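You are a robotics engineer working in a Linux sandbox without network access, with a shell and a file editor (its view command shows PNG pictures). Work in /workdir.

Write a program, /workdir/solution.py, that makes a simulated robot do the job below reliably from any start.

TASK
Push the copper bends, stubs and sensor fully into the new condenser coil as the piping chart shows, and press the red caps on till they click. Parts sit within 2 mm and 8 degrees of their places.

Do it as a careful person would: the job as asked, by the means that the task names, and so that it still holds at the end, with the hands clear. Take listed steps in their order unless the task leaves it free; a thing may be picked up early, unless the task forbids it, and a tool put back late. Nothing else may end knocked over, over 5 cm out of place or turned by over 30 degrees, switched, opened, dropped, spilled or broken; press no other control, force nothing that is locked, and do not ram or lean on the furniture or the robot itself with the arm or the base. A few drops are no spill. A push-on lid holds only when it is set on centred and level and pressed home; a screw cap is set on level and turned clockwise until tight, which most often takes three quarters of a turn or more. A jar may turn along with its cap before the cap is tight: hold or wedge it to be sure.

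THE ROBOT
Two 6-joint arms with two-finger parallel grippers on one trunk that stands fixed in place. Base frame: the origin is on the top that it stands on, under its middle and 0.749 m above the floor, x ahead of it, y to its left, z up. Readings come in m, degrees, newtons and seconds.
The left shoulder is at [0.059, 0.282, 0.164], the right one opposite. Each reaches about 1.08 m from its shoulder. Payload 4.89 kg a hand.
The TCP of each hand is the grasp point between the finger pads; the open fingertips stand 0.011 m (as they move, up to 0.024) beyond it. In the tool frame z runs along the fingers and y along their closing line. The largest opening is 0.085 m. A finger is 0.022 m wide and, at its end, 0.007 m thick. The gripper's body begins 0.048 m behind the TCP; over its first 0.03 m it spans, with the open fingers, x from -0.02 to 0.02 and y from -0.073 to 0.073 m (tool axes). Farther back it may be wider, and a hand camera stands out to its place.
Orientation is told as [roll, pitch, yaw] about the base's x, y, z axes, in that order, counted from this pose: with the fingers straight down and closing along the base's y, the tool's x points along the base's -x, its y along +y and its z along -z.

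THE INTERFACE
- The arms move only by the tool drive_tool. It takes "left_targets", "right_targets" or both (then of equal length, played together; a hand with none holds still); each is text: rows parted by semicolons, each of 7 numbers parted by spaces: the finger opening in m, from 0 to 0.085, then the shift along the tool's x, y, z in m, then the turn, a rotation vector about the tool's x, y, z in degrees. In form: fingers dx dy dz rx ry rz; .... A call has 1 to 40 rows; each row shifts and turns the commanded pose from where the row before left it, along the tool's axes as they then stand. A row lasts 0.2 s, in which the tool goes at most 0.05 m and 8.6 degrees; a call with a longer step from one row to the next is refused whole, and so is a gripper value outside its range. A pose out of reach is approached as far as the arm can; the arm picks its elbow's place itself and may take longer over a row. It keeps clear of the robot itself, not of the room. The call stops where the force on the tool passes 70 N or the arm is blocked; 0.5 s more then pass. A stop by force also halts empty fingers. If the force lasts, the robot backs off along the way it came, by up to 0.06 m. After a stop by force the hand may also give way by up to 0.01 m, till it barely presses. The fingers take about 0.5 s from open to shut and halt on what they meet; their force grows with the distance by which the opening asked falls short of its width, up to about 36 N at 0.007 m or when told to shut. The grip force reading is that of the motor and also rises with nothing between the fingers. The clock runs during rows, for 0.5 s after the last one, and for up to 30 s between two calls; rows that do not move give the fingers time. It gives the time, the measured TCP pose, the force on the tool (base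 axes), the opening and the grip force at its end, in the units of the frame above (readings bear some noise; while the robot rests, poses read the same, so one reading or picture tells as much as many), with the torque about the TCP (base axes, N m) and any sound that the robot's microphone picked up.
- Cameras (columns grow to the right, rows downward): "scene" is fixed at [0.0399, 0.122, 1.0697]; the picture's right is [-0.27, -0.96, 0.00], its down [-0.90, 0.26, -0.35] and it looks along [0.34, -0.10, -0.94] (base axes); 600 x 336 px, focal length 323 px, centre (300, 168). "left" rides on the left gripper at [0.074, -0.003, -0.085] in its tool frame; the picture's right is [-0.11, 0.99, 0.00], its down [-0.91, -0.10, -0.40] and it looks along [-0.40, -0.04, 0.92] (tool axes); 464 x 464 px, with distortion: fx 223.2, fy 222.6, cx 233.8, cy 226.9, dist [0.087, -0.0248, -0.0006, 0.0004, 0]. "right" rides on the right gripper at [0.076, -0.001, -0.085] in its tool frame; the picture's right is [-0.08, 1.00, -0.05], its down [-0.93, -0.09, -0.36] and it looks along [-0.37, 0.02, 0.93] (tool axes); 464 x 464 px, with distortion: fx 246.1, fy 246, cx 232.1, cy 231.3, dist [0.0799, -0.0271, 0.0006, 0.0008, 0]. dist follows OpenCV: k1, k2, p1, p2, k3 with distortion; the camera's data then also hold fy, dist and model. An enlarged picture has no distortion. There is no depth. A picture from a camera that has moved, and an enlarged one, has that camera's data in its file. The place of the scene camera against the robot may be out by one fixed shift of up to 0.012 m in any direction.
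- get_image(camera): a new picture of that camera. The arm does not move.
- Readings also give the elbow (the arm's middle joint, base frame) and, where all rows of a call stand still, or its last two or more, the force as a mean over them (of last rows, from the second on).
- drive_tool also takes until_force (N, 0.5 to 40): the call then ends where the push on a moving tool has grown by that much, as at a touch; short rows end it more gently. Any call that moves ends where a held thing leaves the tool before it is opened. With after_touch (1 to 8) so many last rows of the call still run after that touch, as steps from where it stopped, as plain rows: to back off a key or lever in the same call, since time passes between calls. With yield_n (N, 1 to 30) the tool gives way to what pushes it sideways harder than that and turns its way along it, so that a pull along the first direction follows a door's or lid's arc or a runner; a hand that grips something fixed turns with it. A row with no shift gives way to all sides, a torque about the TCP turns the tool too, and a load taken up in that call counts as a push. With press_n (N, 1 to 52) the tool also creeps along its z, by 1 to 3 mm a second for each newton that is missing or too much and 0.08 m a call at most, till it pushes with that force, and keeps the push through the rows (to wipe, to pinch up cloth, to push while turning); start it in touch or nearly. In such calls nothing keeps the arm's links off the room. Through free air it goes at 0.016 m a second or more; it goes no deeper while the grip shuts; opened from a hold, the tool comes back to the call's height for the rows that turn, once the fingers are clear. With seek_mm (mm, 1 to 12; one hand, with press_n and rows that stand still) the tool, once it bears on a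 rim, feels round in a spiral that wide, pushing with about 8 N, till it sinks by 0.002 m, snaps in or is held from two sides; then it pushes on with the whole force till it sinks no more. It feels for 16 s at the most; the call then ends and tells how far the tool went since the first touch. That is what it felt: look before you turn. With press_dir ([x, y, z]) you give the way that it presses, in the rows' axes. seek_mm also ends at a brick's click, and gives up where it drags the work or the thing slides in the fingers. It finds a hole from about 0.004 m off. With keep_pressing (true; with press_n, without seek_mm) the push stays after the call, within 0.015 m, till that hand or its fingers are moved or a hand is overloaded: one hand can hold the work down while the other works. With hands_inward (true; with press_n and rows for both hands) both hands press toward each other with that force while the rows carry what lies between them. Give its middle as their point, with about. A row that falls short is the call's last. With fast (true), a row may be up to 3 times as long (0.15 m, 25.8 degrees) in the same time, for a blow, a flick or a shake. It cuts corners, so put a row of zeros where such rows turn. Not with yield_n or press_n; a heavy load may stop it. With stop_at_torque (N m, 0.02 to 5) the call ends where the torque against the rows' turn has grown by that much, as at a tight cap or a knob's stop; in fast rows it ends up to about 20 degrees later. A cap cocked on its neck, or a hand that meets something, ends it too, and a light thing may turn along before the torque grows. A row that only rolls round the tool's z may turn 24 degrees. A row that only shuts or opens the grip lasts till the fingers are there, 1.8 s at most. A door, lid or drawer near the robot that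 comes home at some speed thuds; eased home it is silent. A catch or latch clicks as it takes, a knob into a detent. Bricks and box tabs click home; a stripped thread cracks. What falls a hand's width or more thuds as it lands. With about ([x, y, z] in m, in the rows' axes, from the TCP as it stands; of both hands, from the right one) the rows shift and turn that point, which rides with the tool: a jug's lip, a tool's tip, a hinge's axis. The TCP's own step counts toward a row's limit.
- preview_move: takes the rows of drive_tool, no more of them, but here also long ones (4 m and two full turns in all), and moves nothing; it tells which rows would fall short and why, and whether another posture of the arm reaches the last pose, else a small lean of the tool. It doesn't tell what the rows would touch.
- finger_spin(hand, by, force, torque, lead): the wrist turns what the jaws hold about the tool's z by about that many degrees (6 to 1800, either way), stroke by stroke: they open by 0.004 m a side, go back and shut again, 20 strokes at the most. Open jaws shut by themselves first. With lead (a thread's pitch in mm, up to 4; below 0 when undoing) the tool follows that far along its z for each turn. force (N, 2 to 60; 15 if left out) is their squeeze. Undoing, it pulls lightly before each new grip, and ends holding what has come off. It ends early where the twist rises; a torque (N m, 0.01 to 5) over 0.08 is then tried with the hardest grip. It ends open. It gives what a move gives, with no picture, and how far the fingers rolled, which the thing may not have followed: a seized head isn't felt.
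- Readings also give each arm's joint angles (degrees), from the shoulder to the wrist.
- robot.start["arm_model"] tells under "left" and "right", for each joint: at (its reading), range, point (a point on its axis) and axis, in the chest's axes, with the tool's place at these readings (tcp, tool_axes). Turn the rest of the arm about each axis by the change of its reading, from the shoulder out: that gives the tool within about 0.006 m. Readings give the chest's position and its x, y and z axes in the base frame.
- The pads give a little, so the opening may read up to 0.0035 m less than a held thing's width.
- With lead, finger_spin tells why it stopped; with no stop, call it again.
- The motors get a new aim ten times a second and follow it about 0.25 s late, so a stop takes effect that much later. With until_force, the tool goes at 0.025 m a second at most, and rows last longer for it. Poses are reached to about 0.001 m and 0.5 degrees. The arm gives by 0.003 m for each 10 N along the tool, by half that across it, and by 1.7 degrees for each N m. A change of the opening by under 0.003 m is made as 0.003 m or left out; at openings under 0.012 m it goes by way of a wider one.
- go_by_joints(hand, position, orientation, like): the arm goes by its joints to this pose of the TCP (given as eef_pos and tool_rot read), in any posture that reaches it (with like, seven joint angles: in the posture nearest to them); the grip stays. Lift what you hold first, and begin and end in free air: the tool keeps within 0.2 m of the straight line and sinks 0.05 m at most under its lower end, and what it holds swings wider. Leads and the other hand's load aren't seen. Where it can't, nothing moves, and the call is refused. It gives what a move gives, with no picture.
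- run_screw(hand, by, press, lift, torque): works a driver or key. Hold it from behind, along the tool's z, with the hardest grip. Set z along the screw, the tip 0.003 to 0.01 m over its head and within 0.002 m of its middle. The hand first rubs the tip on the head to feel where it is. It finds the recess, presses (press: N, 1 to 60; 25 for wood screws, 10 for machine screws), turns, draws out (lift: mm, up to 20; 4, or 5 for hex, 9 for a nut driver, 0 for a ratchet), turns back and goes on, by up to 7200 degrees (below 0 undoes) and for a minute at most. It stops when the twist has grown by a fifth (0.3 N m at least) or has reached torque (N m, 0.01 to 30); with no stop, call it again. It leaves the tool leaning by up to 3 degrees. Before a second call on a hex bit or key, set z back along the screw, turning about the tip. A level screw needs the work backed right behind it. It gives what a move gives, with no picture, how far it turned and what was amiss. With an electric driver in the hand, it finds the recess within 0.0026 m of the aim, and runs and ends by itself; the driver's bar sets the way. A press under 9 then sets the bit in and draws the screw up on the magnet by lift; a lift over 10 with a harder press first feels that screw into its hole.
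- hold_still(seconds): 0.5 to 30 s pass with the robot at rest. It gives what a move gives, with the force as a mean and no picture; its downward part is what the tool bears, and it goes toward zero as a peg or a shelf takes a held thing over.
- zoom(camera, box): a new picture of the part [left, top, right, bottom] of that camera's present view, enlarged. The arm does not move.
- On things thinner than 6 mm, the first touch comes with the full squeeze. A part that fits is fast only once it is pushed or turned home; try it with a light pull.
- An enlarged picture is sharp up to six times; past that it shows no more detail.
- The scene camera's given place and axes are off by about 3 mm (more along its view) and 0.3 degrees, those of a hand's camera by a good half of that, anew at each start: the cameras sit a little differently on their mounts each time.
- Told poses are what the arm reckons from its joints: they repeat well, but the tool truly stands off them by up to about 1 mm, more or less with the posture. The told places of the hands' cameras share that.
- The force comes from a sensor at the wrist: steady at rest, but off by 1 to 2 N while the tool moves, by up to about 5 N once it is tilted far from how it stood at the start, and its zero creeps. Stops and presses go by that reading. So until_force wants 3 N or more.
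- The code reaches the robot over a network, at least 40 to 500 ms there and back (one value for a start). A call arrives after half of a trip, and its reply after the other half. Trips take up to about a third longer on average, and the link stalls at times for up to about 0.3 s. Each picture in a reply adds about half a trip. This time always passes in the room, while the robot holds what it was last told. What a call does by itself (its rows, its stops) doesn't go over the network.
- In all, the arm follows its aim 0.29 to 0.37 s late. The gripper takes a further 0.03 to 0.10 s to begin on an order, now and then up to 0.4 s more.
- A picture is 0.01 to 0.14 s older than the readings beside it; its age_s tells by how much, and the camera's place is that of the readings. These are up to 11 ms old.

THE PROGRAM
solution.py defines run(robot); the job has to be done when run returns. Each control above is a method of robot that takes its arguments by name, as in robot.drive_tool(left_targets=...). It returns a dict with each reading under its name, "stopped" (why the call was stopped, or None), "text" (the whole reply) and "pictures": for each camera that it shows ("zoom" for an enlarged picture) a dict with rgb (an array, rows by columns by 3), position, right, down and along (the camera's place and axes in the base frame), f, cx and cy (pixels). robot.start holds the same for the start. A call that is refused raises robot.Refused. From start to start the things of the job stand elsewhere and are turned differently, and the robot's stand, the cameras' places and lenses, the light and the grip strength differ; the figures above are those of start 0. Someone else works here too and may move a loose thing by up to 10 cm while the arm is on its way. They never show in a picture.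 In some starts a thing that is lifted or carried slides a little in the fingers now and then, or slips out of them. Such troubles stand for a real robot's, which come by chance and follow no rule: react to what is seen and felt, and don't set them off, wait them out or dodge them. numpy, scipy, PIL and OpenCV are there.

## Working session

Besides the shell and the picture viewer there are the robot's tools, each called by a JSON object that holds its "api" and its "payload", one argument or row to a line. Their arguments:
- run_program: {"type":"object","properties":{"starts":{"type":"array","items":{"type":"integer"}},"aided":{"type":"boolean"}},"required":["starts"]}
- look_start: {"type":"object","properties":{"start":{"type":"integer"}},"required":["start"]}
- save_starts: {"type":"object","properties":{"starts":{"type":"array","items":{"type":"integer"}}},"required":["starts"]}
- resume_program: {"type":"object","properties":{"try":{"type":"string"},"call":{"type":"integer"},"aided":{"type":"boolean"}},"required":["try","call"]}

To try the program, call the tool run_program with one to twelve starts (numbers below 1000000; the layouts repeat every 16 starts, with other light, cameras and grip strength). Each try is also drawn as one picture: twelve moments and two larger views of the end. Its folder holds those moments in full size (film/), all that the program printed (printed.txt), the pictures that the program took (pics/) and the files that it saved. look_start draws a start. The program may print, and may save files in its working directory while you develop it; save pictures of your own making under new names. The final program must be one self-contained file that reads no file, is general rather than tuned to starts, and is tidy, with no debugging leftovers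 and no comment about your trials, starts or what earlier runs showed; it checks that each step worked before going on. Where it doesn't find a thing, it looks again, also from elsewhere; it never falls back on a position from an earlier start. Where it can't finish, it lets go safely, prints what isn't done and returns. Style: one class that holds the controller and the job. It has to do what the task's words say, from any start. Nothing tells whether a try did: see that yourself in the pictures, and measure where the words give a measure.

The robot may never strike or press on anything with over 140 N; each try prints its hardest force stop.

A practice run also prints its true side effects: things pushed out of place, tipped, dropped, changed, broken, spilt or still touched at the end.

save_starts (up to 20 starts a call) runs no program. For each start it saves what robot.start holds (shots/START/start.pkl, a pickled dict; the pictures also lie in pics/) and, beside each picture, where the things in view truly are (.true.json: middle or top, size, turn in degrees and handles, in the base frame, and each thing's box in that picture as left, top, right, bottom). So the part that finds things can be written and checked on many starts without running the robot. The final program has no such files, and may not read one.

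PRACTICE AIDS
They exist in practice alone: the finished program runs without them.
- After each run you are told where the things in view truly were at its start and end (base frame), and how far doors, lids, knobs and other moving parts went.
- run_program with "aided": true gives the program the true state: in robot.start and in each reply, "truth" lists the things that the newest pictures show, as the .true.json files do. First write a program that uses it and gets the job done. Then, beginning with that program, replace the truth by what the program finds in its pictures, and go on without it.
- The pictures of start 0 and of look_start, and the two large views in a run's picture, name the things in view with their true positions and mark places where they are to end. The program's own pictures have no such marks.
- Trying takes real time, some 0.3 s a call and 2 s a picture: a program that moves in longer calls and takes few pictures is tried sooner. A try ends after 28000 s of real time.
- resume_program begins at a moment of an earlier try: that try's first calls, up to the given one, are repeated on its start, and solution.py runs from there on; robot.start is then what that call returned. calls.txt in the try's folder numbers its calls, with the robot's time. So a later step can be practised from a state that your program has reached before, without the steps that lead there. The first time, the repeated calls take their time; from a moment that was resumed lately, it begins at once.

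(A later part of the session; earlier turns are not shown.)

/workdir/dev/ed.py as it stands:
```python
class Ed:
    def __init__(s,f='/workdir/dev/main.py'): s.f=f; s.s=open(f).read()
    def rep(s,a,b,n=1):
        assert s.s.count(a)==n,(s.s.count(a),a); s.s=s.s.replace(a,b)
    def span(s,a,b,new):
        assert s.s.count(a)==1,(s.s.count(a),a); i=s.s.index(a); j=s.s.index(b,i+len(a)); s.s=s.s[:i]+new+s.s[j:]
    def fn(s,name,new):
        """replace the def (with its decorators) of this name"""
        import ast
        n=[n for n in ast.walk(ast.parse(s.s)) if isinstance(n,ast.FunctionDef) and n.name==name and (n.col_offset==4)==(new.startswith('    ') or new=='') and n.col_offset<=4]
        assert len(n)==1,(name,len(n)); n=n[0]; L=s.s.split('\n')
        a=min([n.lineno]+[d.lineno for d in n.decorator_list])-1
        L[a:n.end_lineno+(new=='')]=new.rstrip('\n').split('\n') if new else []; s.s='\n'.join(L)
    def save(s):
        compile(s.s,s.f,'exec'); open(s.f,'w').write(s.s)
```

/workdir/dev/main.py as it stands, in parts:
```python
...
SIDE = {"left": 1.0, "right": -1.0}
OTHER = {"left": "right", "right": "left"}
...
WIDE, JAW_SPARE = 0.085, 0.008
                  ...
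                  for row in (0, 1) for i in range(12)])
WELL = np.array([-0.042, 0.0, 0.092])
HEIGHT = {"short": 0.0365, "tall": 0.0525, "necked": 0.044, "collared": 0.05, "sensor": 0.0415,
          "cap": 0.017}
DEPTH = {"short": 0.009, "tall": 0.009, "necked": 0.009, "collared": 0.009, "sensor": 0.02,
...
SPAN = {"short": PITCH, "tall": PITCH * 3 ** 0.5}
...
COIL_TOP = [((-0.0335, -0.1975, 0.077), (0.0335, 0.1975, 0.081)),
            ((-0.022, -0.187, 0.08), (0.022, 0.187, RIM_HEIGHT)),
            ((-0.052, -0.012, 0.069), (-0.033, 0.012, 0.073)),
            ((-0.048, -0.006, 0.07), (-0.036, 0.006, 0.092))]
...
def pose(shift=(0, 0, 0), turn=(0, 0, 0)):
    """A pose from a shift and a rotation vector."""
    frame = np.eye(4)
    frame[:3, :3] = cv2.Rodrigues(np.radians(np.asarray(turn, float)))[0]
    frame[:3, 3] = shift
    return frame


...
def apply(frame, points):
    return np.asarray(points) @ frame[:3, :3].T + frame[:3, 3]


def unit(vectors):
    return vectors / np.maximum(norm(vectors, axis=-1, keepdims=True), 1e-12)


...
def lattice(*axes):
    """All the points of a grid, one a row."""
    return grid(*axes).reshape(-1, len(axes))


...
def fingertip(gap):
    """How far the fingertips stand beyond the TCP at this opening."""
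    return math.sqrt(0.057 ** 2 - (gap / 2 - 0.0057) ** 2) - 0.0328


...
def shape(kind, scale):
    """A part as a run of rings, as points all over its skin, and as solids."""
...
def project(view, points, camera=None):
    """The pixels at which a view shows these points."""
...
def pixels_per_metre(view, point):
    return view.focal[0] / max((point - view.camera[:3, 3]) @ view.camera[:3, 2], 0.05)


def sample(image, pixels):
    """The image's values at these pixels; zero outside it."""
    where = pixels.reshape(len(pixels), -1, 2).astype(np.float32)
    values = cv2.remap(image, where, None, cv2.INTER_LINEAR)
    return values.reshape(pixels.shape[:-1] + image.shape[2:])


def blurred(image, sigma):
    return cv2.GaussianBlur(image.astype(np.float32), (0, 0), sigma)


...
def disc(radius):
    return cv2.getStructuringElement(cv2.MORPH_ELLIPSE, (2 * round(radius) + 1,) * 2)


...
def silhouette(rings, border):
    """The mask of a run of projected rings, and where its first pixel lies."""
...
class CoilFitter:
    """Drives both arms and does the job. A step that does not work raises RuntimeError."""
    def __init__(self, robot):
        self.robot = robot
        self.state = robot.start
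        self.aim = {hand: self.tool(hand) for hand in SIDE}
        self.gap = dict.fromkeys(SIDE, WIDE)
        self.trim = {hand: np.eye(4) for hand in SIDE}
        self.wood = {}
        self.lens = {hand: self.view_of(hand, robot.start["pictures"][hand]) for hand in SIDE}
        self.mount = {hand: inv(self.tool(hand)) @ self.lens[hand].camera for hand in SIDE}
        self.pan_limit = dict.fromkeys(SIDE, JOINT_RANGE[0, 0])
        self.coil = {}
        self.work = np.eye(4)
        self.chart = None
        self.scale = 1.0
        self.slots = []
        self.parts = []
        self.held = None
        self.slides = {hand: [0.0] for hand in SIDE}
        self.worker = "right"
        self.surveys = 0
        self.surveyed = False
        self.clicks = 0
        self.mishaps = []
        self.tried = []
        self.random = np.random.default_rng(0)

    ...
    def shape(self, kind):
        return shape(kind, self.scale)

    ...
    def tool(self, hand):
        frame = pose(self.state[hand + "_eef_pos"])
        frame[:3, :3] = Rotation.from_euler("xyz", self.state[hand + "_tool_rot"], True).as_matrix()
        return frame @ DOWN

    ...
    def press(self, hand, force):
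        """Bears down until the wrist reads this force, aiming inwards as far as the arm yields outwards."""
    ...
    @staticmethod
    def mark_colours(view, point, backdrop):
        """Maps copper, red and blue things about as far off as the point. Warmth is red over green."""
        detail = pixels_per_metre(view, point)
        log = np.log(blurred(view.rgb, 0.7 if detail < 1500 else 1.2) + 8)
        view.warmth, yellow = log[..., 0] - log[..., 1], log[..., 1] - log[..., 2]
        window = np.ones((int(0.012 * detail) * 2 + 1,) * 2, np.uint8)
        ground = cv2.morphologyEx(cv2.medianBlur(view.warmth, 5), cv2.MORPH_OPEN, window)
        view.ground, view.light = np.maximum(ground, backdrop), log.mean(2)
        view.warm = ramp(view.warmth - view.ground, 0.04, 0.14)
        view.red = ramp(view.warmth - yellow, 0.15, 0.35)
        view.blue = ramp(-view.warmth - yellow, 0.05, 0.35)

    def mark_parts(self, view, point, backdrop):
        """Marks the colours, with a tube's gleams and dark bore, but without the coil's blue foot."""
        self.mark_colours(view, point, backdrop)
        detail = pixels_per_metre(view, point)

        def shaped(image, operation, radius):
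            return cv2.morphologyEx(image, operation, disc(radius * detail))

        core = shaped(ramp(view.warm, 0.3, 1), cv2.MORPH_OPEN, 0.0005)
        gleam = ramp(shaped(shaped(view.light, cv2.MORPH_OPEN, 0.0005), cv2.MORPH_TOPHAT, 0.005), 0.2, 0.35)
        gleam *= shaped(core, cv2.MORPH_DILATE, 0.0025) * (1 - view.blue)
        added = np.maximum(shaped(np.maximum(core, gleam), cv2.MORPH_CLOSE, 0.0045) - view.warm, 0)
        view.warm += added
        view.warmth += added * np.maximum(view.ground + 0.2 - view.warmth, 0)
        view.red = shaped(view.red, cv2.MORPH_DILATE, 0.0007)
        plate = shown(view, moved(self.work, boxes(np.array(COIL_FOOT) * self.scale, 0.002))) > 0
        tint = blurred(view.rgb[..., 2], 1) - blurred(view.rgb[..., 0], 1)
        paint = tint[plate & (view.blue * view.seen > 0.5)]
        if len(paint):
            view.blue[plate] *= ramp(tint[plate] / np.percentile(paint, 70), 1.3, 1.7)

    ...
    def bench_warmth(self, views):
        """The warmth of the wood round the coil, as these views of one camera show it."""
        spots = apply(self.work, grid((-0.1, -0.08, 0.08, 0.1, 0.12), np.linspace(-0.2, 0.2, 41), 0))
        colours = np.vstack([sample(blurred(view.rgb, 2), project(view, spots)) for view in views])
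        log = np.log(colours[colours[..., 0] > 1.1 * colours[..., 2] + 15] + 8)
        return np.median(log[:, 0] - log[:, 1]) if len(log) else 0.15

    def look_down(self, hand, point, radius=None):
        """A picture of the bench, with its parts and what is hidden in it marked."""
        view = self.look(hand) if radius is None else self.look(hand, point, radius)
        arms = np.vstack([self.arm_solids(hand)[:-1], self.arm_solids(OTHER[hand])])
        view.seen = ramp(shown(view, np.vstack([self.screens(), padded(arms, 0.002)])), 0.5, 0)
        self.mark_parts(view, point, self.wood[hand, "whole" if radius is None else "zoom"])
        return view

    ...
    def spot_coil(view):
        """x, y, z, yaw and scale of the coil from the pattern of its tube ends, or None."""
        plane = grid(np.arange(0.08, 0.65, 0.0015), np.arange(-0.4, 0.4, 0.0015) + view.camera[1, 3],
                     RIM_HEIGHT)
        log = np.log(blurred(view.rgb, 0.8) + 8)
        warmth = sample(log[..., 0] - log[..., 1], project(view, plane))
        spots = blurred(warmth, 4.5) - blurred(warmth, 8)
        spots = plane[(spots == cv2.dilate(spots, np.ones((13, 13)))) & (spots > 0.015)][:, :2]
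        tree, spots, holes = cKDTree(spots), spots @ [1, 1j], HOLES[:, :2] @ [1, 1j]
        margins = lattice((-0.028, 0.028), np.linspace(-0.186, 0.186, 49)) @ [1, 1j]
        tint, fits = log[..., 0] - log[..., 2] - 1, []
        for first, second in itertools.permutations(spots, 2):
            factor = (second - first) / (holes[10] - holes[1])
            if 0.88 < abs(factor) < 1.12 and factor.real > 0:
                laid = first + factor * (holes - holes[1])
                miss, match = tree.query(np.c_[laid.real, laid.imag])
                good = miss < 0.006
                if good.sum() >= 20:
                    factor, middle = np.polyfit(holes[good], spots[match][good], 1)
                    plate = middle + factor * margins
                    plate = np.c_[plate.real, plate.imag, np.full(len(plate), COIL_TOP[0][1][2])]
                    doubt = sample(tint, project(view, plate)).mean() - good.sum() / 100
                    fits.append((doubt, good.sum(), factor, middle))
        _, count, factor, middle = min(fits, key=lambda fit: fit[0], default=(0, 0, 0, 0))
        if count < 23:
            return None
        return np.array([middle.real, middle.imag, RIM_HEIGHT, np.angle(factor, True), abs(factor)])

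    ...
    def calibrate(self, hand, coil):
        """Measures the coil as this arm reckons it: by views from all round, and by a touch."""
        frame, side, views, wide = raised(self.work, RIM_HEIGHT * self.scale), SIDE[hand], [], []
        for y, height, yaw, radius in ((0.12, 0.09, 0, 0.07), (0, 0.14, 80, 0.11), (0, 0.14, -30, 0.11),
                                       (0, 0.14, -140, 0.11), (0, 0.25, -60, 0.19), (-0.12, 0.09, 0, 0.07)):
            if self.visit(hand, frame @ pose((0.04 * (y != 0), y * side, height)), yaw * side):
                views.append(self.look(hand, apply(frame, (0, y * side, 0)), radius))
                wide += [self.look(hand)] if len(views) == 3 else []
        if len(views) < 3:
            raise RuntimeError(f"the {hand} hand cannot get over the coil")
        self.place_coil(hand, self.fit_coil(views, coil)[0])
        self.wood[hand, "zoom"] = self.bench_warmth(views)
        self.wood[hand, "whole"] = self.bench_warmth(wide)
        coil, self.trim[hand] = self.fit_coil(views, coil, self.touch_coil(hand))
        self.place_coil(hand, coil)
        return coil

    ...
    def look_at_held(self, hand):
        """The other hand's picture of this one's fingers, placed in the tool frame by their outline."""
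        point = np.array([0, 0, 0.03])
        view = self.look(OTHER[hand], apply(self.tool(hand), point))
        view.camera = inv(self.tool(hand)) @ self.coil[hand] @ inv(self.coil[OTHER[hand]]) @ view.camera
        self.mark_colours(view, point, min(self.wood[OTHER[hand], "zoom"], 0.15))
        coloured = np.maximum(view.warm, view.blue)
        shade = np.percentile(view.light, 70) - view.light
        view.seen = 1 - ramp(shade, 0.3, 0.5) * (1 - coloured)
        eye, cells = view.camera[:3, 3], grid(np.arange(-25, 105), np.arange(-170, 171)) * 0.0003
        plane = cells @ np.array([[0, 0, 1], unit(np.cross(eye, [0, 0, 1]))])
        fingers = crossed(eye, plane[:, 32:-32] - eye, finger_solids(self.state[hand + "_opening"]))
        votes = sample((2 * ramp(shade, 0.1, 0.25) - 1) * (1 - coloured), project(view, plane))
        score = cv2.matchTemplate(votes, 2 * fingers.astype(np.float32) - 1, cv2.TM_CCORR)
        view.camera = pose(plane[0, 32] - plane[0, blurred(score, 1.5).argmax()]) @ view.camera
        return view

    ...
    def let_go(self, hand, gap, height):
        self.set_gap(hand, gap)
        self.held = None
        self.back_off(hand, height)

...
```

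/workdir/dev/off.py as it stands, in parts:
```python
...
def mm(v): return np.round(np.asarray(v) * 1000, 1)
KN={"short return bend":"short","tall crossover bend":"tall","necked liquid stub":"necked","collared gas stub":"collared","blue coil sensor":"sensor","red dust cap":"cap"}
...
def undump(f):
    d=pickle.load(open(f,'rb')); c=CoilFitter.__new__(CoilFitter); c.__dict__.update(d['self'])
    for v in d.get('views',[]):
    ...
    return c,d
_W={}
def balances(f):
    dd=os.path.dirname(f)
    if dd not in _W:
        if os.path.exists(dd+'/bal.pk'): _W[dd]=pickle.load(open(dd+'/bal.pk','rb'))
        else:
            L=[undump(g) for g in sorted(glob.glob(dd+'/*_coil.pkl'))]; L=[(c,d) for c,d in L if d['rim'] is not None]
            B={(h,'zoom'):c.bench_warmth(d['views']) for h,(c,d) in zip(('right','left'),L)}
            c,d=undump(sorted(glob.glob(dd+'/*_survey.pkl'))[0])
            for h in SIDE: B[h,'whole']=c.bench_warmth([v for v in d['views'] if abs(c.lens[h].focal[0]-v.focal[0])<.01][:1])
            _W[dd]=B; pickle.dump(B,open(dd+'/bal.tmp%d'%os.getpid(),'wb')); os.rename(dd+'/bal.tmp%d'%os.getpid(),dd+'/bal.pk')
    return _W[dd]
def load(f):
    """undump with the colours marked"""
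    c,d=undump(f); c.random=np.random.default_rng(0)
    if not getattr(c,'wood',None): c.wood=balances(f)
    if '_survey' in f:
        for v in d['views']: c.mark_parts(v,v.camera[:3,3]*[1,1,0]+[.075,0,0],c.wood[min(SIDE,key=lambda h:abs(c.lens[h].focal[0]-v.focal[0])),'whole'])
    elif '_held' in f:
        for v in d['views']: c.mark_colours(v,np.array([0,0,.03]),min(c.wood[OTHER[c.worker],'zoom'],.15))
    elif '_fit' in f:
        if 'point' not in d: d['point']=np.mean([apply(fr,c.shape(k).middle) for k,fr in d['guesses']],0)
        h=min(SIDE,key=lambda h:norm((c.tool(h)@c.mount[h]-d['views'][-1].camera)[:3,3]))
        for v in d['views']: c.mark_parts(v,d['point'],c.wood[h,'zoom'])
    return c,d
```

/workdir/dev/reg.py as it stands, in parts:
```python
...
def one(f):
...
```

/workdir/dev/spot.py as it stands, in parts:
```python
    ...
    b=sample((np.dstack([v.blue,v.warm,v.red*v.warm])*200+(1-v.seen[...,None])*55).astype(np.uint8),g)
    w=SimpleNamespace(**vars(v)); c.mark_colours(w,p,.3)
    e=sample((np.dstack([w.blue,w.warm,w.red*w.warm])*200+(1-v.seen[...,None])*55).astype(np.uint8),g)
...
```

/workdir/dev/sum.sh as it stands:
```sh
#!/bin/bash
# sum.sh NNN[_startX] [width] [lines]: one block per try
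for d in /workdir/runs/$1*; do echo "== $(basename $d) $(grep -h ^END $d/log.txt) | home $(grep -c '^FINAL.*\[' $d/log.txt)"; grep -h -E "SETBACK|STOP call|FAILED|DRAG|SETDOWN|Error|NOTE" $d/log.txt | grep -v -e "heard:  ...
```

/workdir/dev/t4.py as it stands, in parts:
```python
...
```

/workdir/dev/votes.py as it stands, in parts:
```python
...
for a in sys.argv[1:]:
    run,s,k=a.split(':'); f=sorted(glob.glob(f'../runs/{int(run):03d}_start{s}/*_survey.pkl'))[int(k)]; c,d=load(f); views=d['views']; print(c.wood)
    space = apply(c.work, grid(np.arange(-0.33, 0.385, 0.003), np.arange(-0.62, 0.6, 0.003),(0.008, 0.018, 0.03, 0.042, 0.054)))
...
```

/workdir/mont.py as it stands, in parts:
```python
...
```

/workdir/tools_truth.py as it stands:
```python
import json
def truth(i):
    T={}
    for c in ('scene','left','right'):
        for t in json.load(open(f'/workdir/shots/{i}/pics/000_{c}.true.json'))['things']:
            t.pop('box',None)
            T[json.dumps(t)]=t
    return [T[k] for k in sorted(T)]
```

```bash
cd /workdir/dev; python3 - <<'EOF'
from ed import Ed
e=Ed()
e.rep('''        self.wood = {}
''','''        self.tone = {}
''')
e.rep('''WELL = np.array([-0.042, 0.0, 0.092])
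''','''WELL = np.array([-0.042, 0.0, 0.092])
END_PLATE = np.array([[x, y, 0.081] for x in (-0.028, 0.028) for y in np.linspace(-0.186, 0.186, 49)])
''')
e.rep('''    def mark_colours(view, point, backdrop):
        """Maps copper, red and blue things about as far off as the point. Warmth is red over green."""
        detail = pixels_per_metre(view, point)
        log = np.log(blurred(view.rgb, 0.7 if detail < 1500 else 1.2) + 8)
''','''    def mark_colours(view, point, gains, backdrop):
        """Maps copper, red and blue things about as far off as the point. Warmth is red over green."""
        detail, view.balanced = pixels_per_metre(view, point), np.minimum(view.rgb * gains, 255)
        log = np.log(blurred(view.balanced, 0.7 if detail < 1500 else 1.2) + 8)
''')
e.rep('''    def mark_parts(self, view, point, backdrop):''','''    def mark_parts(self, view, point, gains, backdrop):''')
e.rep('''        self.mark_colours(view, point, backdrop)''','''        self.mark_colours(view, point, gains, backdrop)''')
e.rep('''        tint = blurred(view.rgb[..., 2], 1) - blurred(view.rgb[..., 0], 1)''','''        tint = blurred(view.balanced[..., 2] - view.balanced[..., 0], 1)''')
e.fn('bench_warmth','''    def tone_of(self, views):
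        """A camera's gains that make the coil's end plate grey, and the warmth of the bench under them."""
        def colours(spots):
            return np.vstack([sample(blurred(view.rgb, 1.5), project(view, apply(self.work, spots)))
                              for view in views])

        plate = colours(END_PLATE * self.scale)
        plate = plate[(plate.min(1) > 30) & (plate.max(1) < 245)]
        grey = np.median(unit(plate), 0) if len(plate) > 20 else np.ones(3)
        gains = grey.max() / grey
        wood = colours(lattice((-0.1, -0.08, 0.08, 0.1, 0.12), np.linspace(-0.2, 0.2, 41), 0)) * gains
        log = np.log(wood[wood[:, 0] > 1.1 * wood[:, 2] + 15] + 8)
        return gains, np.median(log[:, 0] - log[:, 1]) if len(log) else 0.15
''')
e.rep('''self.mark_parts(view, point, self.wood[hand, "whole" if radius is None else "zoom"])''','''self.mark_parts(view, point, *self.tone[hand, "whole" if radius is None else "zoom"])''')
e.rep('''        margins = lattice((-0.028, 0.028), np.linspace(-0.186, 0.186, 49)) @ [1, 1j]
        tint, fits''','''        tint, fits''')
e.rep('''                    plate = middle + factor * margins
                    plate = np.c_[plate.real, plate.imag, np.full(len(plate), COIL_TOP[0][1][2])]
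''','''                    plate = middle + factor * (END_PLATE[:, :2] @ [1, 1j])
                    plate = np.c_[plate.real, plate.imag, END_PLATE[:, 2]]
''')
e.rep('''if len(views) == 3 else []''','''if len(views) in (2, 3) else []''')
e.rep('''        self.wood[hand, "zoom"] = self.bench_warmth(views)
        self.wood[hand, "whole"] = self.bench_warmth(wide)
''','''        self.tone[hand, "zoom"], self.tone[hand, "whole"] = self.tone_of(views), self.tone_of(wide)
''')
e.rep('''        self.mark_colours(view, point, min(self.wood[OTHER[hand], "zoom"], 0.15))
''','''        gains, bench = self.tone[OTHER[hand], "zoom"]
        self.mark_colours(view, point, gains, min(bench, 0.15))
''')
e.save()
e=Ed('off.py')
e.span('def balances(f):','def load','''def balances(f):
    dd=os.path.dirname(f)
    if dd not in _W:
        L=[undump(g) for g in sorted(glob.glob(dd+'/*_coil.pkl'))]; L=[(c,d) for c,d in L if d['rim'] is not None]
        B={(h,'zoom'):c.tone_of(d['views']) for h,(c,d) in zip(('right','left'),L)}
        c,d=undump(sorted(glob.glob(dd+'/*_survey.pkl'))[0])
        for h in SIDE: B[h,'whole']=c.tone_of([v for v in d['views'] if abs(c.lens[h].focal[0]-v.focal[0])<.01][:2])
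        _W[dd]=B
    return _W[dd]
''')
e.rep("if not getattr(c,'wood',None): c.wood=balances(f)","if not getattr(c,'tone',None): c.tone=balances(f)")
e.rep("c.wood[min(","*c.tone[min(")
e.rep("min(c.wood[OTHER[c.worker],'zoom'],.15)","c.tone[OTHER[c.worker],'zoom'][0],min(c.tone[OTHER[c.worker],'zoom'][1],.15)")
e.rep("c.wood[h,'zoom']","*c.tone[h,'zoom']")
e.save()
EOF
sed -i 's/print(c.wood)/print(c.tone)/' votes.py; sed -i 's/c.mark_colours(w,p,.3)/c.mark_colours(w,p,np.ones(3),.3)/' spot.py
cat > regc.py <<'EOF'
from off import *
A,B=[pickle.load(open(f'reg_{t}.pk','rb')) for t in sys.argv[1:3]]
S={}
for f in A:
    a,b=A[f],B[f]
    if (a[4] or b[4] or max(a[1],b[1])>.5) and (a[0]!=b[0] or abs(a[1]-b[1])>.08 or norm(a[2]-b[2])>.001 or a[3][:3,2]@b[3][:3,2]<.997):
        print(f,a[0],'%.2f'%a[1],b[0],'%.2f'%b[1],mm(b[2]-a[2]),'%.0f'%np.degrees(np.arccos(min(1,a[3][:3,2]@b[3][:3,2]))),(KN[b[4]['name']],mm(b[2]-b[4]['centre'])) if b[4] else None)
    if a[4] and b[4] and a[1]>.5: S.setdefault((f[:11],f[-4:]),[]).append([a[1],b[1],*(a[2]-a[4]['centre'])*1000,*(b[2]-b[4]['centre'])*1000])
for k,v in S.items():
    v=np.array(v); print(*k,len(v),v[:,:2].mean(0).round(3),v[:,:2].min(0).round(2),norm(v[:,2:5].std(0)).round(2),norm(v[:,5:].std(0)).round(2))
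EOF
python3 reg.py new '018_*'; python3 regc.py old new; python3 t4.py '018_*'
```

```text
018_start40/040_fit cap 0.92 cap 0.92 [ 0.  0. -1.] 0 ('cap', array([-0.9, -0.2, -1.4]))
018_start48/040_fit sensor 0.30 sensor 0.53 [ 0.4 -0.4  0. ] 2 ('sensor', array([-0.8,  0.3,  0. ]))
018_start48/041_fit sensor 0.43 sensor 0.59 [ 0.1 -0.   0. ] 0 ('sensor', array([-0.4,  0.2, -0.1]))
018_start48/047_fit cap 0.89 cap 0.90 [-0.  0. -1.] 0 ('cap', array([-0.4, -0.1, -0.9]))
018_start48/053_fit cap 0.89 cap 0.90 [-0. -0.  1.] 0 ('cap', array([-0.6, -0.1,  0.4]))
018_start48/056_fit necked 0.50 necked 0.51 [0.6 1.9 0.7] 3 None
018_start48/084_fit necked 0.50 necked 0.48 [-0.7 -0.6 -0.4] 3 None
018_start48/095_fit sensor 0.30 sensor 0.53 [ 0.4 -0.4 -0. ] 2 ('sensor', array([-0.9,  0.4, -0. ]))
018_start48/096_fit sensor 0.45 sensor 0.62 [0.1 0.  0.3] 0 ('sensor', array([-0.9,  0.4,  0.1]))
018_start48/098_fit cap 0.89 cap 0.90 [-0. -0. -1.] 0 ('cap', array([-0.7, -0.1, -0.8]))
018_start48/099_held cap 0.66 cap 0.67 [ 0.  -0.3  0.8] 7 ('cap', array([-0.3, -0.9,  0.5]))
018_start52/044_fit cap 0.86 cap 0.87 [-0.1 -0.   1.2] 0 ('cap', array([ 0.3, -0.5,  0.5]))
018_start53/036_fit collared 0.75 necked 0.65 [-1.   0.8  2.4] 174 ('collared', array([-1.5,  0.3,  2.8]))
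018_start53/046_fit cap 0.90 cap 0.89 [ 0. -0.  1.] 0 ('cap', array([-1. ,  0. ,  0.4]))
018_start62/036_fit collared 0.67 collared 0.63 [ 0.4  1.1 -0.1] 3 ('collared', array([ 0.2,  0.3, -0.3]))
018_start40 _fit 16 [0.873 0.872] [0.75 0.75] 0.96 1.01
018_start40 held 16 [0.904 0.901] [0.73 0.73] 1.41 1.42
018_start41 _fit 17 [0.887 0.857] [0.71 0.7 ] 0.63 0.64
018_start41 held 17 [0.882 0.859] [0.73 0.73] 0.93 0.94
018_start44 _fit 18 [0.852 0.839] [0.69 0.69] 0.88 0.94
018_start44 held 17 [0.89  0.865] [0.76 0.76] 1.45 1.45
018_start46 _fit 18 [0.841 0.835] [0.59 0.57] 1.16 1.13
018_start46 held 16 [0.896 0.905] [0.78 0.78] 0.73 0.76
018_start47 _fit 25 [0.918 0.916] [0.79 0.8 ] 0.88 0.88
018_start47 held 19 [0.894 0.892] [0.71 0.72] 1.05 1.08
018_start48 _fit 22 [0.89  0.892] [0.79 0.79] 0.88 0.9
018_start48 held 16 [0.854 0.857] [0.66 0.65] 0.87 0.88
018_start51 _fit 16 [0.912 0.91 ] [0.77 0.77] 0.77 0.83
018_start51 held 16 [0.906 0.911] [0.78 0.78] 0.73 0.73
018_start52 _fit 18 [0.883 0.884] [0.76 0.75] 0.69 0.77
018_start52 held 17 [0.875 0.882] [0.74 0.75] 1.15 1.15
018_start53 _fit 21 [0.906 0.9  ] [0.75 0.65] 0.87 1.16
018_start53 held 19 [0.89  0.888] [0.74 0.74] 0.89 0.89
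018_start58 _fit 21 [0.885 0.832] [0.75 0.7 ] 0.99 1.03
018_start58 held 19 [0.864 0.809] [0.79 0.71] 0.73 0.74
018_start59 _fit 17 [0.871 0.871] [0.77 0.77] 0.87 0.86
018_start59 held 17 [0.891 0.896] [0.71 0.71] 1.16 1.15
018_start62 _fit 19 [0.844 0.843] [0.67 0.63] 0.92 0.89
018_start62 held 17 [0.893 0.902] [0.8 0.8] 0.63 0.63
40: n23/17 lo 0.67 +sensor 0.42 [ -42. -191.]
41: n23/16 lo 0.50 +cap 0.83 [-117. -434.]; collared->necked(lying) 0.63 e8; collared->necked(lying) 0.70 e4
44: n22/17 lo 0.54 +necked 0.34 [-106.   -8.]
46: n23/16 lo 0.42 +necked 0.61 [ 42. -52.]
47: n21/17 lo 0.54 tall->tall 0.57 e9
48: n23/17 lo 0.42 +sensor 0.39 [ -42. -187.]
51: n22/17 lo 0.70 
52: n22/17 lo 0.65 short->short 0.80 e8; +necked 0.31 [-105.    2.]
53: n23/16 lo 0.65 short->collared(lying) 0.79 e7; +sensor 0.70 [-110.  144.]; +sensor 0.34 [ -41. -187.]
58: n23/17 lo 0.57 collared->necked 0.57 e6
59: n22/16 lo 0.51 +cap 0.79 [  83. -133.]; collared->necked(lying) 0.73 e3
62: n22/16 lo 0.59 +necked 0.62 [ 43. -53.]
```

```bash
cd /workdir/dev; cat show.py; REFIT=1 python3 show.py 18:48:41 18:53:36 18:58:10
```

```text
"""show.py pkl... : views with the fitted outline and masks"""
from off import *
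CROP=float(os.environ.get('CROP',.065))
def panels(c,d,r=None,masks=True,size=300):
    r=r or d['result']; out=[]
    for v in d['views']:
        im=v.rgb[...,::-1].copy()
        pts=project(v,apply(r.pose,c.outline(r.kind,r.pose,v)[0]))
        for q in pts[::2]: cv2.circle(im,tuple(int(x) for x in q),1,(0,255,0),-1)
        out.append(im)
        if masks:
            m=np.dstack([v.blue,v.warm,v.red*v.warm])*200+(1-v.seen[...,None])*55
            out.append(m.astype(np.uint8))
        ctr=pts.mean(0); k=size/(CROP*pixels_per_metre(v,r.pose[:3,3])); A=np.array([[k,0,size/2-k*ctr[0]],[0,k,size/2-k*ctr[1]]])
        out[-1]=cv2.warpAffine(out[-1],A,(size,size)); out[-2]=cv2.warpAffine(v.rgb[...,::-1].copy(),A,(size,size))
        for q in pts[::2]@A[:,:2].T+A[:,2]:
            for j in (-1,-2): cv2.circle(out[j],tuple(int(x+.5) for x in q),0,(255,255,255),-1)
    return out
if __name__=='__main__':
    ims=[];lab=[]
    for a in sys.argv[1:]:
        run,s,k=a.split(':'); f=glob.glob(f'/workdir/runs/{int(run):03d}_start{s}/{int(k):03d}_*.pkl')[0]
        c,d=load(f)
        if os.environ.get('REFIT') and '_fit' in f: d['result']=c.fit_resting(d['point'],d['views'])
        P=panels(c,d)[:4]; ims+=P; lab+=[a+' %s %.2f'%(d['result'].kind,d['result'].quality)]*len(P)
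    mont('/workdir/pics/a.png',ims,4,labels=lab)
```

View /workdir/pics/a.png

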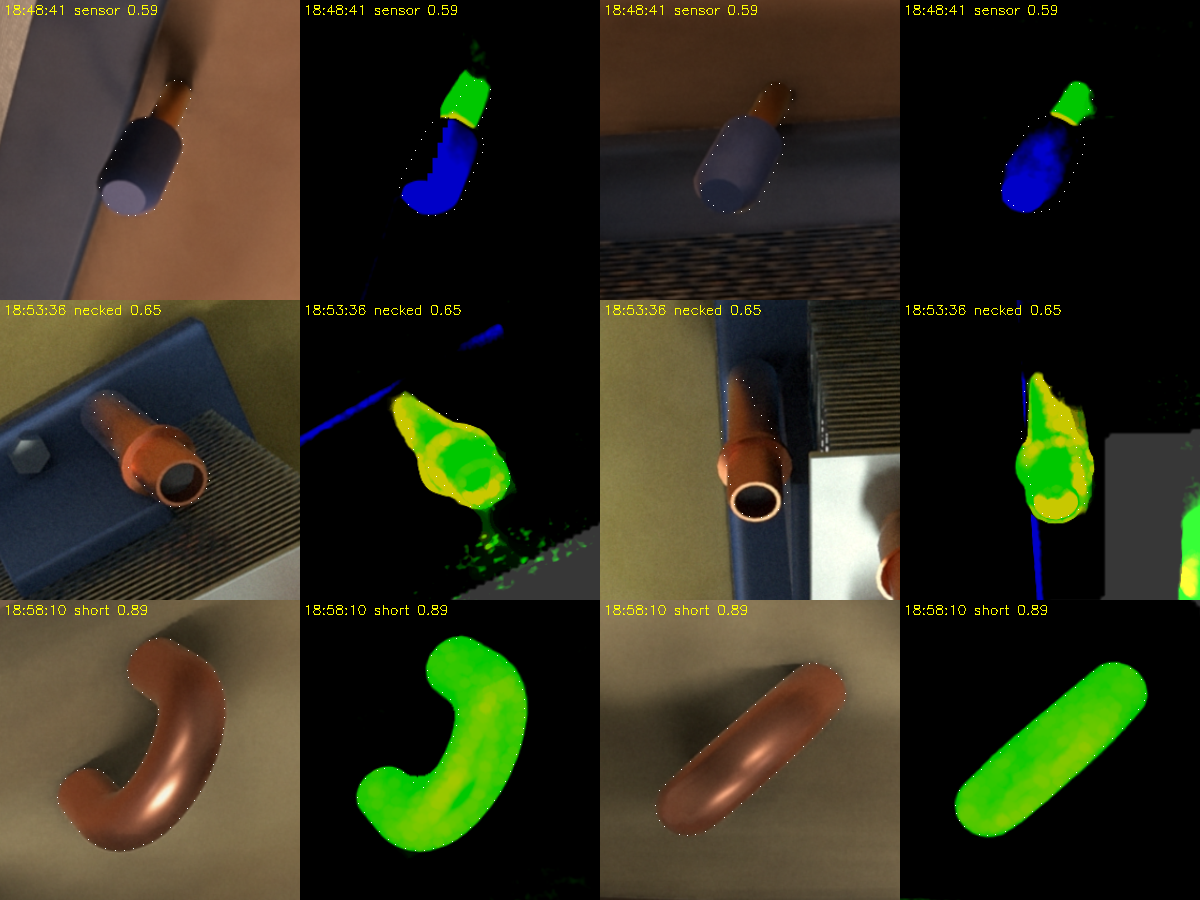

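```bash
cd /workdir/dev; cat > red.py <<'EOF'
from off import *
from multiprocessing import Pool
def one(dd):
    S={}
    for f in sorted(glob.glob(dd+'/*_fit.pkl')+glob.glob(dd+'/*_held.pkl')):
        c,d=undump(f); r=d['result']
        if r.quality<.7 or (r.kind in SPAN and int(f.split('/')[-1][:3])%3): continue
        c,d=load(f)
        for v in d['views']:
            for col,rings in c.shape(r.kind).pieces.items():
                mask,corner=silhouette(project(v,apply(r.pose,rings)),2); mask=cv2.erode(mask,disc(3))
                px=np.argwhere(mask)[:,::-1]+corner; px=px[::3]
                if len(px)<20: continue
                px=px[sample(v.seen,px)>.5]
                if len(px)<20: continue
                l=np.log(sample(blurred(v.balanced,1.2),px)+8)
                S.setdefault(col,[]).append(np.median(l[:,2]-l[:,0] if col=='blue' else l[:,0]-2*l[:,1]+l[:,2]))
    return dd[-11:]+' '.join(f' {k} {np.percentile(S[k],[0,50,100]).round(2)}' for k in sorted(S))
for r in Pool(2).imap(one,sorted(glob.glob('../runs/01[678]_*'))): print(r)
EOF
python3 red.py
```

```text
016_start19 blue [0.55 0.56 0.89]  copper [-0.07  0.19  0.25]  red [0.65 0.96 1.11]
016_start21 blue [0.38 0.62 1.01]  copper [-0.37 -0.02  0.21]  red [0.68 0.94 1.02]
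016_start24 blue [0.62 0.67 1.01]  copper [-0.24  0.03  0.24]  red [0.83 1.24 1.51]
016_start25 blue [0.45 0.89 1.02]  copper [0.04 0.2  0.31]  red [0.7  1.2  1.51]
016_start28 blue [0.64 0.86 1.05]  copper [-0.55 -0.06  0.01]  red [0.54 0.69 0.75]
016_start29 blue [0.57 0.75 0.96]  copper [-0.16  0.05  0.25]  red [0.64 0.77 0.8 ]
017_start30 blue [0.49 0.6  0.8 ]  copper [0.09 0.22 0.3 ]  red [0.73 1.05 1.49]
017_start32 blue [-0.03  0.49  1.06]  copper [-0.18  0.06  0.22]  red [0.92 1.24 1.67]
017_start33 blue [0.45 0.54 0.68]  copper [-0.16 -0.02  0.24]  red [0.7  0.89 1.22]
017_start34 blue [0.57 0.66 0.76]  copper [-0.4  -0.    0.24]  red [0.75 0.92 1.11]
017_start35 blue [0.69 0.79 0.93]  copper [-0.54 -0.03  0.34]  red [0.76 1.   1.37]
017_start36 blue [0.54 0.57 0.77]  copper [-0.4   0.04  0.18]  red [0.68 0.83 1.08]
017_start37 blue [0.54 0.61 0.94]  copper [-0.27 -0.05  0.22]  red [0.57 0.66 0.91]
017_start38 blue [0.46 0.55 0.83]  copper [-0.12  0.05  0.21]  red [0.77 0.92 1.33]
017_start39 blue [0.59 0.63 0.92]  copper [-0.25  0.    0.23]  red [0.74 1.02 1.3 ]
017_start42 blue [0.51 0.59 0.67]  copper [-0.15  0.05  0.24]  red [0.46 0.6  0.86]
017_start43 blue [0.62 0.69 0.88]  copper [-0.28 -0.09  0.33]  red [0.51 0.57 0.72]
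017_start45 blue [0.53 0.61 0.91]  copper [-0.07  0.11  0.22]  red [0.72 0.89 1.03]
018_start40 blue [0.51 0.63 0.95]  copper [-0.26 -0.05  0.27]  red [0.94 0.99 1.41]
018_start41 blue [0.49 0.54 0.85]  copper [-0.15  0.1   0.23]  red [0.78 1.02 1.28]
018_start44 blue [0.5  0.57 0.7 ]  copper [-0.05  0.12  0.25]  red [0.74 0.79 1.08]
018_start46 blue [0.54 0.62 0.88]  copper [-0.22  0.06  0.12]  red [0.62 0.78 1.07]
018_start47 blue [0.58 0.75 0.95]  copper [-0.14  0.04  0.16]  red [0.78 1.04 1.31]
018_start48 copper [-0.45 -0.17 -0.03]  red [0.71 0.75 0.82]
018_start51 blue [0.57 0.62 0.94]  copper [-0.31 -0.01  0.21]  red [0.72 0.83 1.19]
018_start52 blue [0.66 0.7  0.93]  copper [-0.36 -0.14  0.28]  red [0.55 0.62 0.75]
018_start53 blue [0.62 0.69 0.98]  copper [-0.07  0.06  0.26]  red [0.68 0.91 1.26]
018_start58 blue [0.53 0.57 0.84]  copper [0.18 0.23 0.29]  red [0.55 0.78 1.05]
018_start59 blue [0.51 0.55 0.79]  copper [-0.45 -0.18  0.04]  red [0.6  0.75 1.08]
018_start62 blue [0.58 0.58 0.83]  copper [-0.25 -0.07  0.25]  red [0.78 0.89 1.12]
```

```bash
cd /workdir/dev; sed -i 's/view.red = ramp(view.warmth - yellow, 0.15, 0.35)/view.red = ramp(view.warmth - yellow, 0.28, 0.48)/' main.py; python3 reg.py new '018_*'; python3 regc.py old new
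```

```text
018_start40/040_fit cap 0.92 cap 0.92 [ 0.  0. -1.] 0 ('cap', array([-0.9, -0.2, -1.4]))
018_start47/055_held cap 0.77 cap 0.78 [-0.3  0.3  0.5] 6 ('cap', array([-0.3,  0.6,  1.7]))
018_start48/040_fit sensor 0.30 sensor 0.53 [ 0.4 -0.4  0. ] 2 ('sensor', array([-0.8,  0.3,  0. ]))
018_start48/041_fit sensor 0.43 sensor 0.59 [ 0.1 -0.   0. ] 0 ('sensor', array([-0.4,  0.2, -0.1]))
018_start48/056_fit necked 0.50 necked 0.51 [0.6 1.9 0.7] 3 None
018_start48/084_fit necked 0.50 necked 0.48 [-0.7 -0.6 -0.4] 3 None
018_start48/095_fit sensor 0.30 sensor 0.53 [ 0.4 -0.4 -0. ] 2 ('sensor', array([-0.9,  0.4, -0. ]))
018_start48/096_fit sensor 0.45 sensor 0.63 [0.1 0.  0.3] 0 ('sensor', array([-0.9,  0.4,  0.1]))
018_start48/098_fit cap 0.89 cap 0.89 [-0. -0. -1.] 0 ('cap', array([-0.7, -0.1, -0.8]))
018_start48/099_held cap 0.66 cap 0.66 [ 0.  -0.3  0.8] 7 ('cap', array([-0.3, -0.9,  0.5]))
018_start52/044_fit cap 0.86 cap 0.86 [-0.1 -0.   1.2] 0 ('cap', array([ 0.3, -0.5,  0.5]))
018_start53/046_fit cap 0.90 cap 0.89 [ 0. -0.  1.] 0 ('cap', array([-1. ,  0. ,  0.4]))
018_start40 _fit 16 [0.873 0.874] [0.75 0.76] 0.96 1.02
018_start40 held 16 [0.904 0.901] [0.73 0.74] 1.41 1.41
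018_start41 _fit 17 [0.887 0.886] [0.71 0.7 ] 0.63 0.64
018_start41 held 17 [0.882 0.893] [0.73 0.75] 0.93 0.94
018_start44 _fit 18 [0.852 0.857] [0.69 0.7 ] 0.88 0.92
018_start44 held 17 [0.89  0.895] [0.76 0.76] 1.45 1.45
018_start46 _fit 18 [0.841 0.841] [0.59 0.61] 1.16 1.13
018_start46 held 16 [0.896 0.909] [0.78 0.78] 0.73 0.75
018_start47 _fit 25 [0.918 0.921] [0.79 0.8 ] 0.88 0.88
018_start47 held 19 [0.894 0.895] [0.71 0.72] 1.05 1.09
018_start48 _fit 22 [0.89  0.885] [0.79 0.79] 0.88 0.89
018_start48 held 16 [0.854 0.856] [0.66 0.64] 0.87 0.88
018_start51 _fit 16 [0.912 0.913] [0.77 0.78] 0.77 0.83
018_start51 held 16 [0.906 0.912] [0.78 0.78] 0.73 0.73
018_start52 _fit 18 [0.883 0.884] [0.76 0.76] 0.69 0.77
018_start52 held 17 [0.875 0.881] [0.74 0.73] 1.15 1.15
018_start53 _fit 21 [0.906 0.908] [0.75 0.77] 0.87 0.92
018_start53 held 19 [0.89 0.89] [0.74 0.74] 0.89 0.89
018_start58 _fit 21 [0.885 0.891] [0.75 0.76] 0.99 1.01
018_start58 held 19 [0.864 0.882] [0.79 0.79] 0.73 0.73
018_start59 _fit 17 [0.871 0.871] [0.77 0.78] 0.87 0.86
018_start59 held 17 [0.891 0.895] [0.71 0.69] 1.16 1.16
018_start62 _fit 19 [0.844 0.846] [0.67 0.67] 0.92 0.92
018_start62 held 17 [0.893 0.902] [0.8 0.8] 0.63 0.63
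```

```bash
cd /workdir/dev; ./sum.sh 018 170 9 | grep -v "what looked like"
```

```text
== 018_start40 END 17 calls 578 pics 114 t 1159.9 real 1111 cpu 55 | home 16
== 018_start41 END 17 calls 579 pics 114 t 1043.3 real 1045 cpu 55 | home 17
== 018_start44 END 17 calls 579 pics 115 t 1042.4 real 1059 cpu 63 | home 17
 STOP call 219 stopped in row 5 (right hand): the force on the tool passed its limit at 70 N (the readings are from after the stop); the commanded pose is now the measure
 NOTE call 323 [the right tool went since the first touch: [0.0015, -0.0009, -0.0089]]
== 018_start46 END 17 calls 580 pics 114 t 1032.8 real 1059 cpu 72 | home 16
 STOP call 245 stopped in row 4 (right hand): the force on the tool passed its limit at 70 N (the readings are from after the stop); the commanded pose is now the measure
== 018_start47 END 17 calls 694 pics 158 t 1324.4 real 1291 cpu 98 | home 17
 STOP call 349 stopped in row 4 (left hand): the held thing left the tool; the commanded pose is now the measured one
the tall bend has slipped call 349 [measure_held, measure_held, travel, go, follow, <genexpr>, drive, check_grip]
 SETDOWN [183.1 142.8 3.5] lying call 392
 STOP call 465 stopped in row 5 (left hand): the held thing left the tool; the commanded pose is now the measured one
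the necked stub has slipped call 465 [pick, pick, go, follow, <genexpr>, drive, check_grip]
 SETDOWN [205.3 116.2 3.5] lying call 570
== 018_start48 END 16 calls 868 pics 254 t 1684.7 real 1698 cpu 277 | home 16
the tall bend is gone on a closer look call 573 [examine]
 NOTE call 637 [left hand out of reach, approached as far as the arm can: row 6 (row 6: the arm would meet the other arm; short by 0.024 m and 5.0 degrees)]
== 018_start51 END 17 calls 578 pics 114 t 975.9 real 993 cpu 51 | home 16
== 018_start52 END 17 calls 611 pics 123 t 1272.2 real 1269 cpu 78 | home 16
 SETDOWN [157.3 116.2 -6.8] upright call 300
== 018_start53 END 17 calls 625 pics 126 t 1254.6 real 1277 cpu 120 | home 17
 STOP call 192 stopped in row 5 (right hand): the force on the tool passed its limit at 70 N (the readings are from after the stop); the commanded pose is now the measure
 SETDOWN [418.3 -97.2 5.8] lying call 266
 SETDOWN [542.1 130.6 -0.2] upright call 287
 NOTE call 404 [the right tool went since the first touch: [0.0012, -0.0003, -0.0087]]
== 018_start58 END 17 calls 634 pics 132 t 1248.8 real 1257 cpu 111 | home 17
 SETDOWN [ 548.4 -383.5 1.9] lying call 270
 SETDOWN [ 548.4 -401.5 -4. ] upright call 291
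 STOP call 320 stopped in row 4 (right hand): the force on the tool passed its limit at 70 N (the readings are from after the stop); the commanded pose is now the measure
== 018_start59 END 17 calls 582 pics 115 t 1042.9 real 1060 cpu 62 | home 17
 NOTE call 335 [the right tool went since the first touch: [0.0019, -0.0013, -0.0089]]
== 018_start62 END 17 calls 582 pics 114 t 1000.8 real 1020 cpu 71 | home 17
 STOP call 332 stopped in row 3 (right hand): the held thing left the tool; the commanded pose is now the measured one
the right hand was held up call 332 [press_home, press_home, travel, go]
```

```bash
cd /workdir/dev; python3 t4.py '015_*' '016_*' '017_*' | cut -c1-250
```

```text
14: n24/16 lo 0.55 +sensor 0.54 [ -44. -179.]; +collared 0.70 [ 42. -52.]
16: n22/17 lo 0.43 +sensor 0.47 [ -42. -186.]
20: n21/17 lo 0.60 short->short 0.83 e9
21: n23/16 lo 0.65 short->short 0.84 e17; +sensor 0.73 [-110.  145.]; cap->cap 0.66 e8
26: n22/17 lo 0.57 +sensor 0.47 [ -31. -192.]; collared->necked(lying) 0.58 e4; collared->necked(lying) 0.61 e4
27: n23/16 lo 0.63 +cap 0.77 [  82. -132.]
19: n23/17 lo 0.68 +necked 0.35 [-105.    8.]
21: n23/16 lo 0.65 +sensor 0.70 [-110.  145.]
24: n23/17 lo 0.72 +sensor 0.32 [ -42. -189.]
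25: n24/16 lo 0.50 +cap 0.77 [-117. -434.]
28: n21/17 lo 0.45 collared->necked(lying) 0.74 e4
29: n21/17 lo 0.67 
30: n21/16 lo 0.50 +necked 0.68 [ 43. -53.]
32: n22/17 lo 0.40 collared->necked(lying) 0.68 e4
33: n23/17 lo 0.68 +sensor 0.27 [ -39. -179.]
34: n23/16 lo 0.71 +sensor 0.67 [-125. -178.]
35: n23/17 lo 0.52 +necked 0.32 [-104.    6.]; necked->sensor(lying) 0.77 e2; collared->necked(lying) 0.70 e4
36: n20/17 lo 0.50 collared->necked(lying) 0.50 e11
37: n23/16 lo 0.53 +sensor 0.74 [-109.  145.]; collared->necked(lying) 0.67 e4; collared->necked(lying) 0.73 e4; +necked 0.36 [-103.    9.]
38: n24/17 lo 0.60 +sensor 0.50 [ -41. -183.]
39: n22/17 lo 0.50 collared->necked(lying) 0.70 e3
42: n23/17 lo 0.67 +sensor 0.46 [ -41. -185.]
43: n24/16 lo 0.63 short->short 0.86 e15; +cap 0.71 [  83. -133.]
45: n22/17 lo 0.66 +necked 0.43 [-104.    8.]; collared->necked(lying) 0.70 e3
```

```bash
cd /workdir/dev; cat lg.sh; grep -n -B14 -A10 "STOP call 332" ../runs/018_start62/log.txt | cut -c1-220; sed -n 322,336p ../runs/018_start62/calls.txt | cut -c1-260
```

```text
#!/bin/bash
# lg.sh run start fromcall lines
awk -v c=$3 '{ if (match($0,/call [0-9]+/)) { n=substr($0,RSTART+5,RLENGTH-5)+0; if (n>=c) f=1 } } f' /workdir/runs/$1_start$2/log.txt | grep -v -e "^    S" -e "hardest press" -e "heard: snap" -e FINAL -e picked ${5:+-e "^  feel" -e "^  press"} | sed -e "s/'handle', 'handle', //" -e "s/  */ /g" | cut -c1-150 | head -$4
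89-  fit 22 2 q 0.94 short at [ 289.1 -583.8   15.3] tilt 0.6 ERR [ 0.1  0.2 -0.7] truetilt 0 dyaw -0.3
90-  pick right w 12.1 cost 2.5 tooltilt 45 room 11.9 q [-32.  12. 132. 112. 124. -41.] call 282
91-  picked 12.5 t 474.7
92-  held 23 q 0.91 foot moved [-0.8  0.3  0.2] [-0.   0.3 -0.2] short at [ 358.4 -195.2  206.1] tilt 44.7 ERR [ 1.4 -0.2 -0.9] truetilt 45 dyaw 0.3
93-  insert front 12-back 12 tooltilt 45 room 5.3 call 292
94-  feel [ 0.7 -0.3 -0.7] [-3.5, -0.1, 0.0]
95-  press short right from [ 0.6 -0.7 -0.6] to [-0.7 -1.  -0.8] [-5.6, 2.0, 22.0] 
96-HANDLE tall [ 297.  -463.7   31.1] call 311 t 514.3 cpu 33
97-  fit 24 2 q 0.75 tall at [ 296.4 -463.6   31.8] tilt 0.1 ERR [ 0.4  0.4 -0.2] truetilt 0 dyaw 0.3
98-  pick right w 66.5 cost 2.7 tooltilt 30 room 14.3 q [-27.  -2. 139. 111. 105. -27.] call 315
99-  picked 66.9 t 537.5
100-  held 25 q 0.93 foot moved [-0.6  0.3  0.9] [-0.1 -0.3  0.3] tall at [ 359.1 -196.4  220.6] tilt 30.2 ERR [ 1.1 -0.4 -0.4] truetilt 30 dyaw 0.2
101-  insert front 10-back 8 tooltilt 30 room 3.3 call 325
102-  feel [ 0.4 -0.3 -0.4] [-2.2, 0.1, -0.2]
103:   STOP call 332 stopped in row 3 (right hand): the held thing left the tool; the commanded pose is now the measured one
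104-SETBACK the right hand was held up call 332 t 554.9 ['handle', 'handle', 'press_home', 'press_home', 'travel', 'go']
105-  press tall right from [0.4 0.3 0.1] to [-0.  -0.4 -0.1] [-3.3, 3.6, 50.3] 
106-HANDLE tall [259.6 145.6  31.1] call 341 t 569.4 cpu 40
107-  fit 27 2 q 0.85 tall at [260.4 145.5  30.8] tilt 0.3 ERR [-0.6  0.5 -1.2] truetilt 0 dyaw 0.1
108-  pick left w 12.1 cost 0.4 tooltilt 0 room 32.7 q [ 31.  -9. 143. 134.  90. -56.] call 345
109-  picked 12.5 t 586.3
110-  held 28 q 0.91 foot moved [-0.2 -0.  -0.6] [-0.3 -0.4  0.2] tall at [337.3 124.8 198.6] tilt 0.6 ERR [ 0.3 -0.2 -0.4] truetilt 1 dyaw 0.3
111-  insert front 5-back 3 tooltilt 1 room 5.6 call 357
112-  feel [ 0.3 -0.7  0. ] [-1.9, 0.8, 0.4]
113-  press tall left from [ 0.4 -0.2  0.5] to [ 0.1  0.9 -0.4] [-4.8, 0.1, 51.5] 
322 540.1 s drive_tool
323 540.1 s zoom
324 542.7 s drive_tool
325 542.8 s zoom
326 544.7 s drive_tool
327 546.5 s drive_tool
328 549.8 s drive_tool
329 551.0 s drive_tool
330 552.1 s drive_tool
331 554.0 s drive_tool
332 554.9 s drive_tool
333 557.6 s drive_tool
334 559.1 s drive_tool
335 561.2 s drive_tool
336 563.6 s drive_tool
```

```bash
cd /workdir/dev; sed -n 292,312p ../runs/018_start62/calls.txt | cut -c1-100; grep -h "^  press" ../runs/01[78]_*/log.txt | python3 -c "
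import sys,re,numpy as np
F=[];
for l in sys.stdin:
    f=eval(re.findall(r'\[[-\d., ]+\]',l)[-1]); F.append(f[2])
    if f[2]<44: print(l.strip())
print(len(F),np.percentile(F,[0,5,25,50,75,95,100]))"
```

```text
292 480.5 s zoom
293 483.2 s drive_tool
294 485.0 s drive_tool
295 488.3 s drive_tool
296 489.4 s drive_tool
297 490.5 s drive_tool
298 491.8 s drive_tool
299 493.7 s drive_tool
300 495.8 s drive_tool
301 498.3 s drive_tool
302 500.1 s drive_tool
303 502.0 s drive_tool
304 503.9 s drive_tool
305 505.7 s drive_tool
306 507.6 s drive_tool
307 509.5 s drive_tool
308 511.3 s drive_tool
309 512.6 s drive_tool
310 513.5 s drive_tool
311 514.3 s drive_tool
312 517.3 s drive_tool
press short right from [-0.1  0.1  0.1] to [-3.  -2.9 -0.2] [-0.1, -0.8, 2.5]
press short left from [-0.3 -0.3 -0. ] to [-1.7  1.5 -0.1] [-0.3, -0.1, 4.6]
press short left from [-0.2 -0.1 -0.3] to [-0.8  0.6 -0.3] [-0.4, 0.3, 2.9]
press short left from [-0.2 -0.3 -0.1] to [-1.5  1.7 -0.3] [0.8, 0.5, 2.8]
press short right from [-0.2  0.6 -0.1] to [-2.4 -1.  -0.6] [-0.7, -0.7, 4.0]
press short right from [-0.   0.4 -0.3] to [-1.7 -1.7 -0.6] [0.7, -0.1, 2.3]
press short right from [-0.  -0.4 -0.6] to [-0.  -0.5 -1. ] [-0.8, 1.1, 15.7]
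press short right from [ 0.1  0.1 -0.1] to [ 0.2 -0.5 -0.2] [0.5, 0.6, 2.9]
press short right from [ 0.8  0.3 -0.1] to [-0.7 -1.3 -0.3] [0.3, 0.4, 2.5]
press short right from [ 0.6 -0.7 -0.6] to [-0.7 -1.  -0.8] [-5.6, 2.0, 22.0]
405 [ 2.3 49.  49.9 50.7 51.5 52.7 57.8]
```

```bash
cd /workdir/dev; python3 - <<'EOF'
from ed import Ed
e=Ed()
e.rep('''                self.let_go(hand, placing.gap, 0.035)
''','''                crown = placing.pose[2, 3] + HEIGHT[placing.slot.kind]
                self.let_go(hand, placing.gap, crown + fingertip(0) + 0.022 - tool[2, 3])
''')
e.save()
EOF
cp main.py main_v9.py
cat main.py > ../solution.py; cat >> ../solution.py <<'EOF'
def run(robot):
    c = CoilFitter.__new__(CoilFitter); c.robot = robot; c.state = robot.start; c.held = None; c.clicks = 0
    c.gap = {'right': 0, 'left': WIDE}; c.aim = {h: c.tool(h) for h in SIDE}
    print(robot.start['text'])
    old = c.drive
    def drive(hand, rows, **o):
        r = old(hand, rows, **o); print(np.round(np.sum(rows, 0) * 1000, 1), '\n', '\n'.join(l for l in c.state['text'].split('\n') if not l.startswith(('left', 'chest')))); return r
    c.drive = drive
    c.press('right', 51)
    robot.get_image(camera='scene'); robot.get_image(camera='left')
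    raise KeyError
EOF
```

```text
(no output)
```

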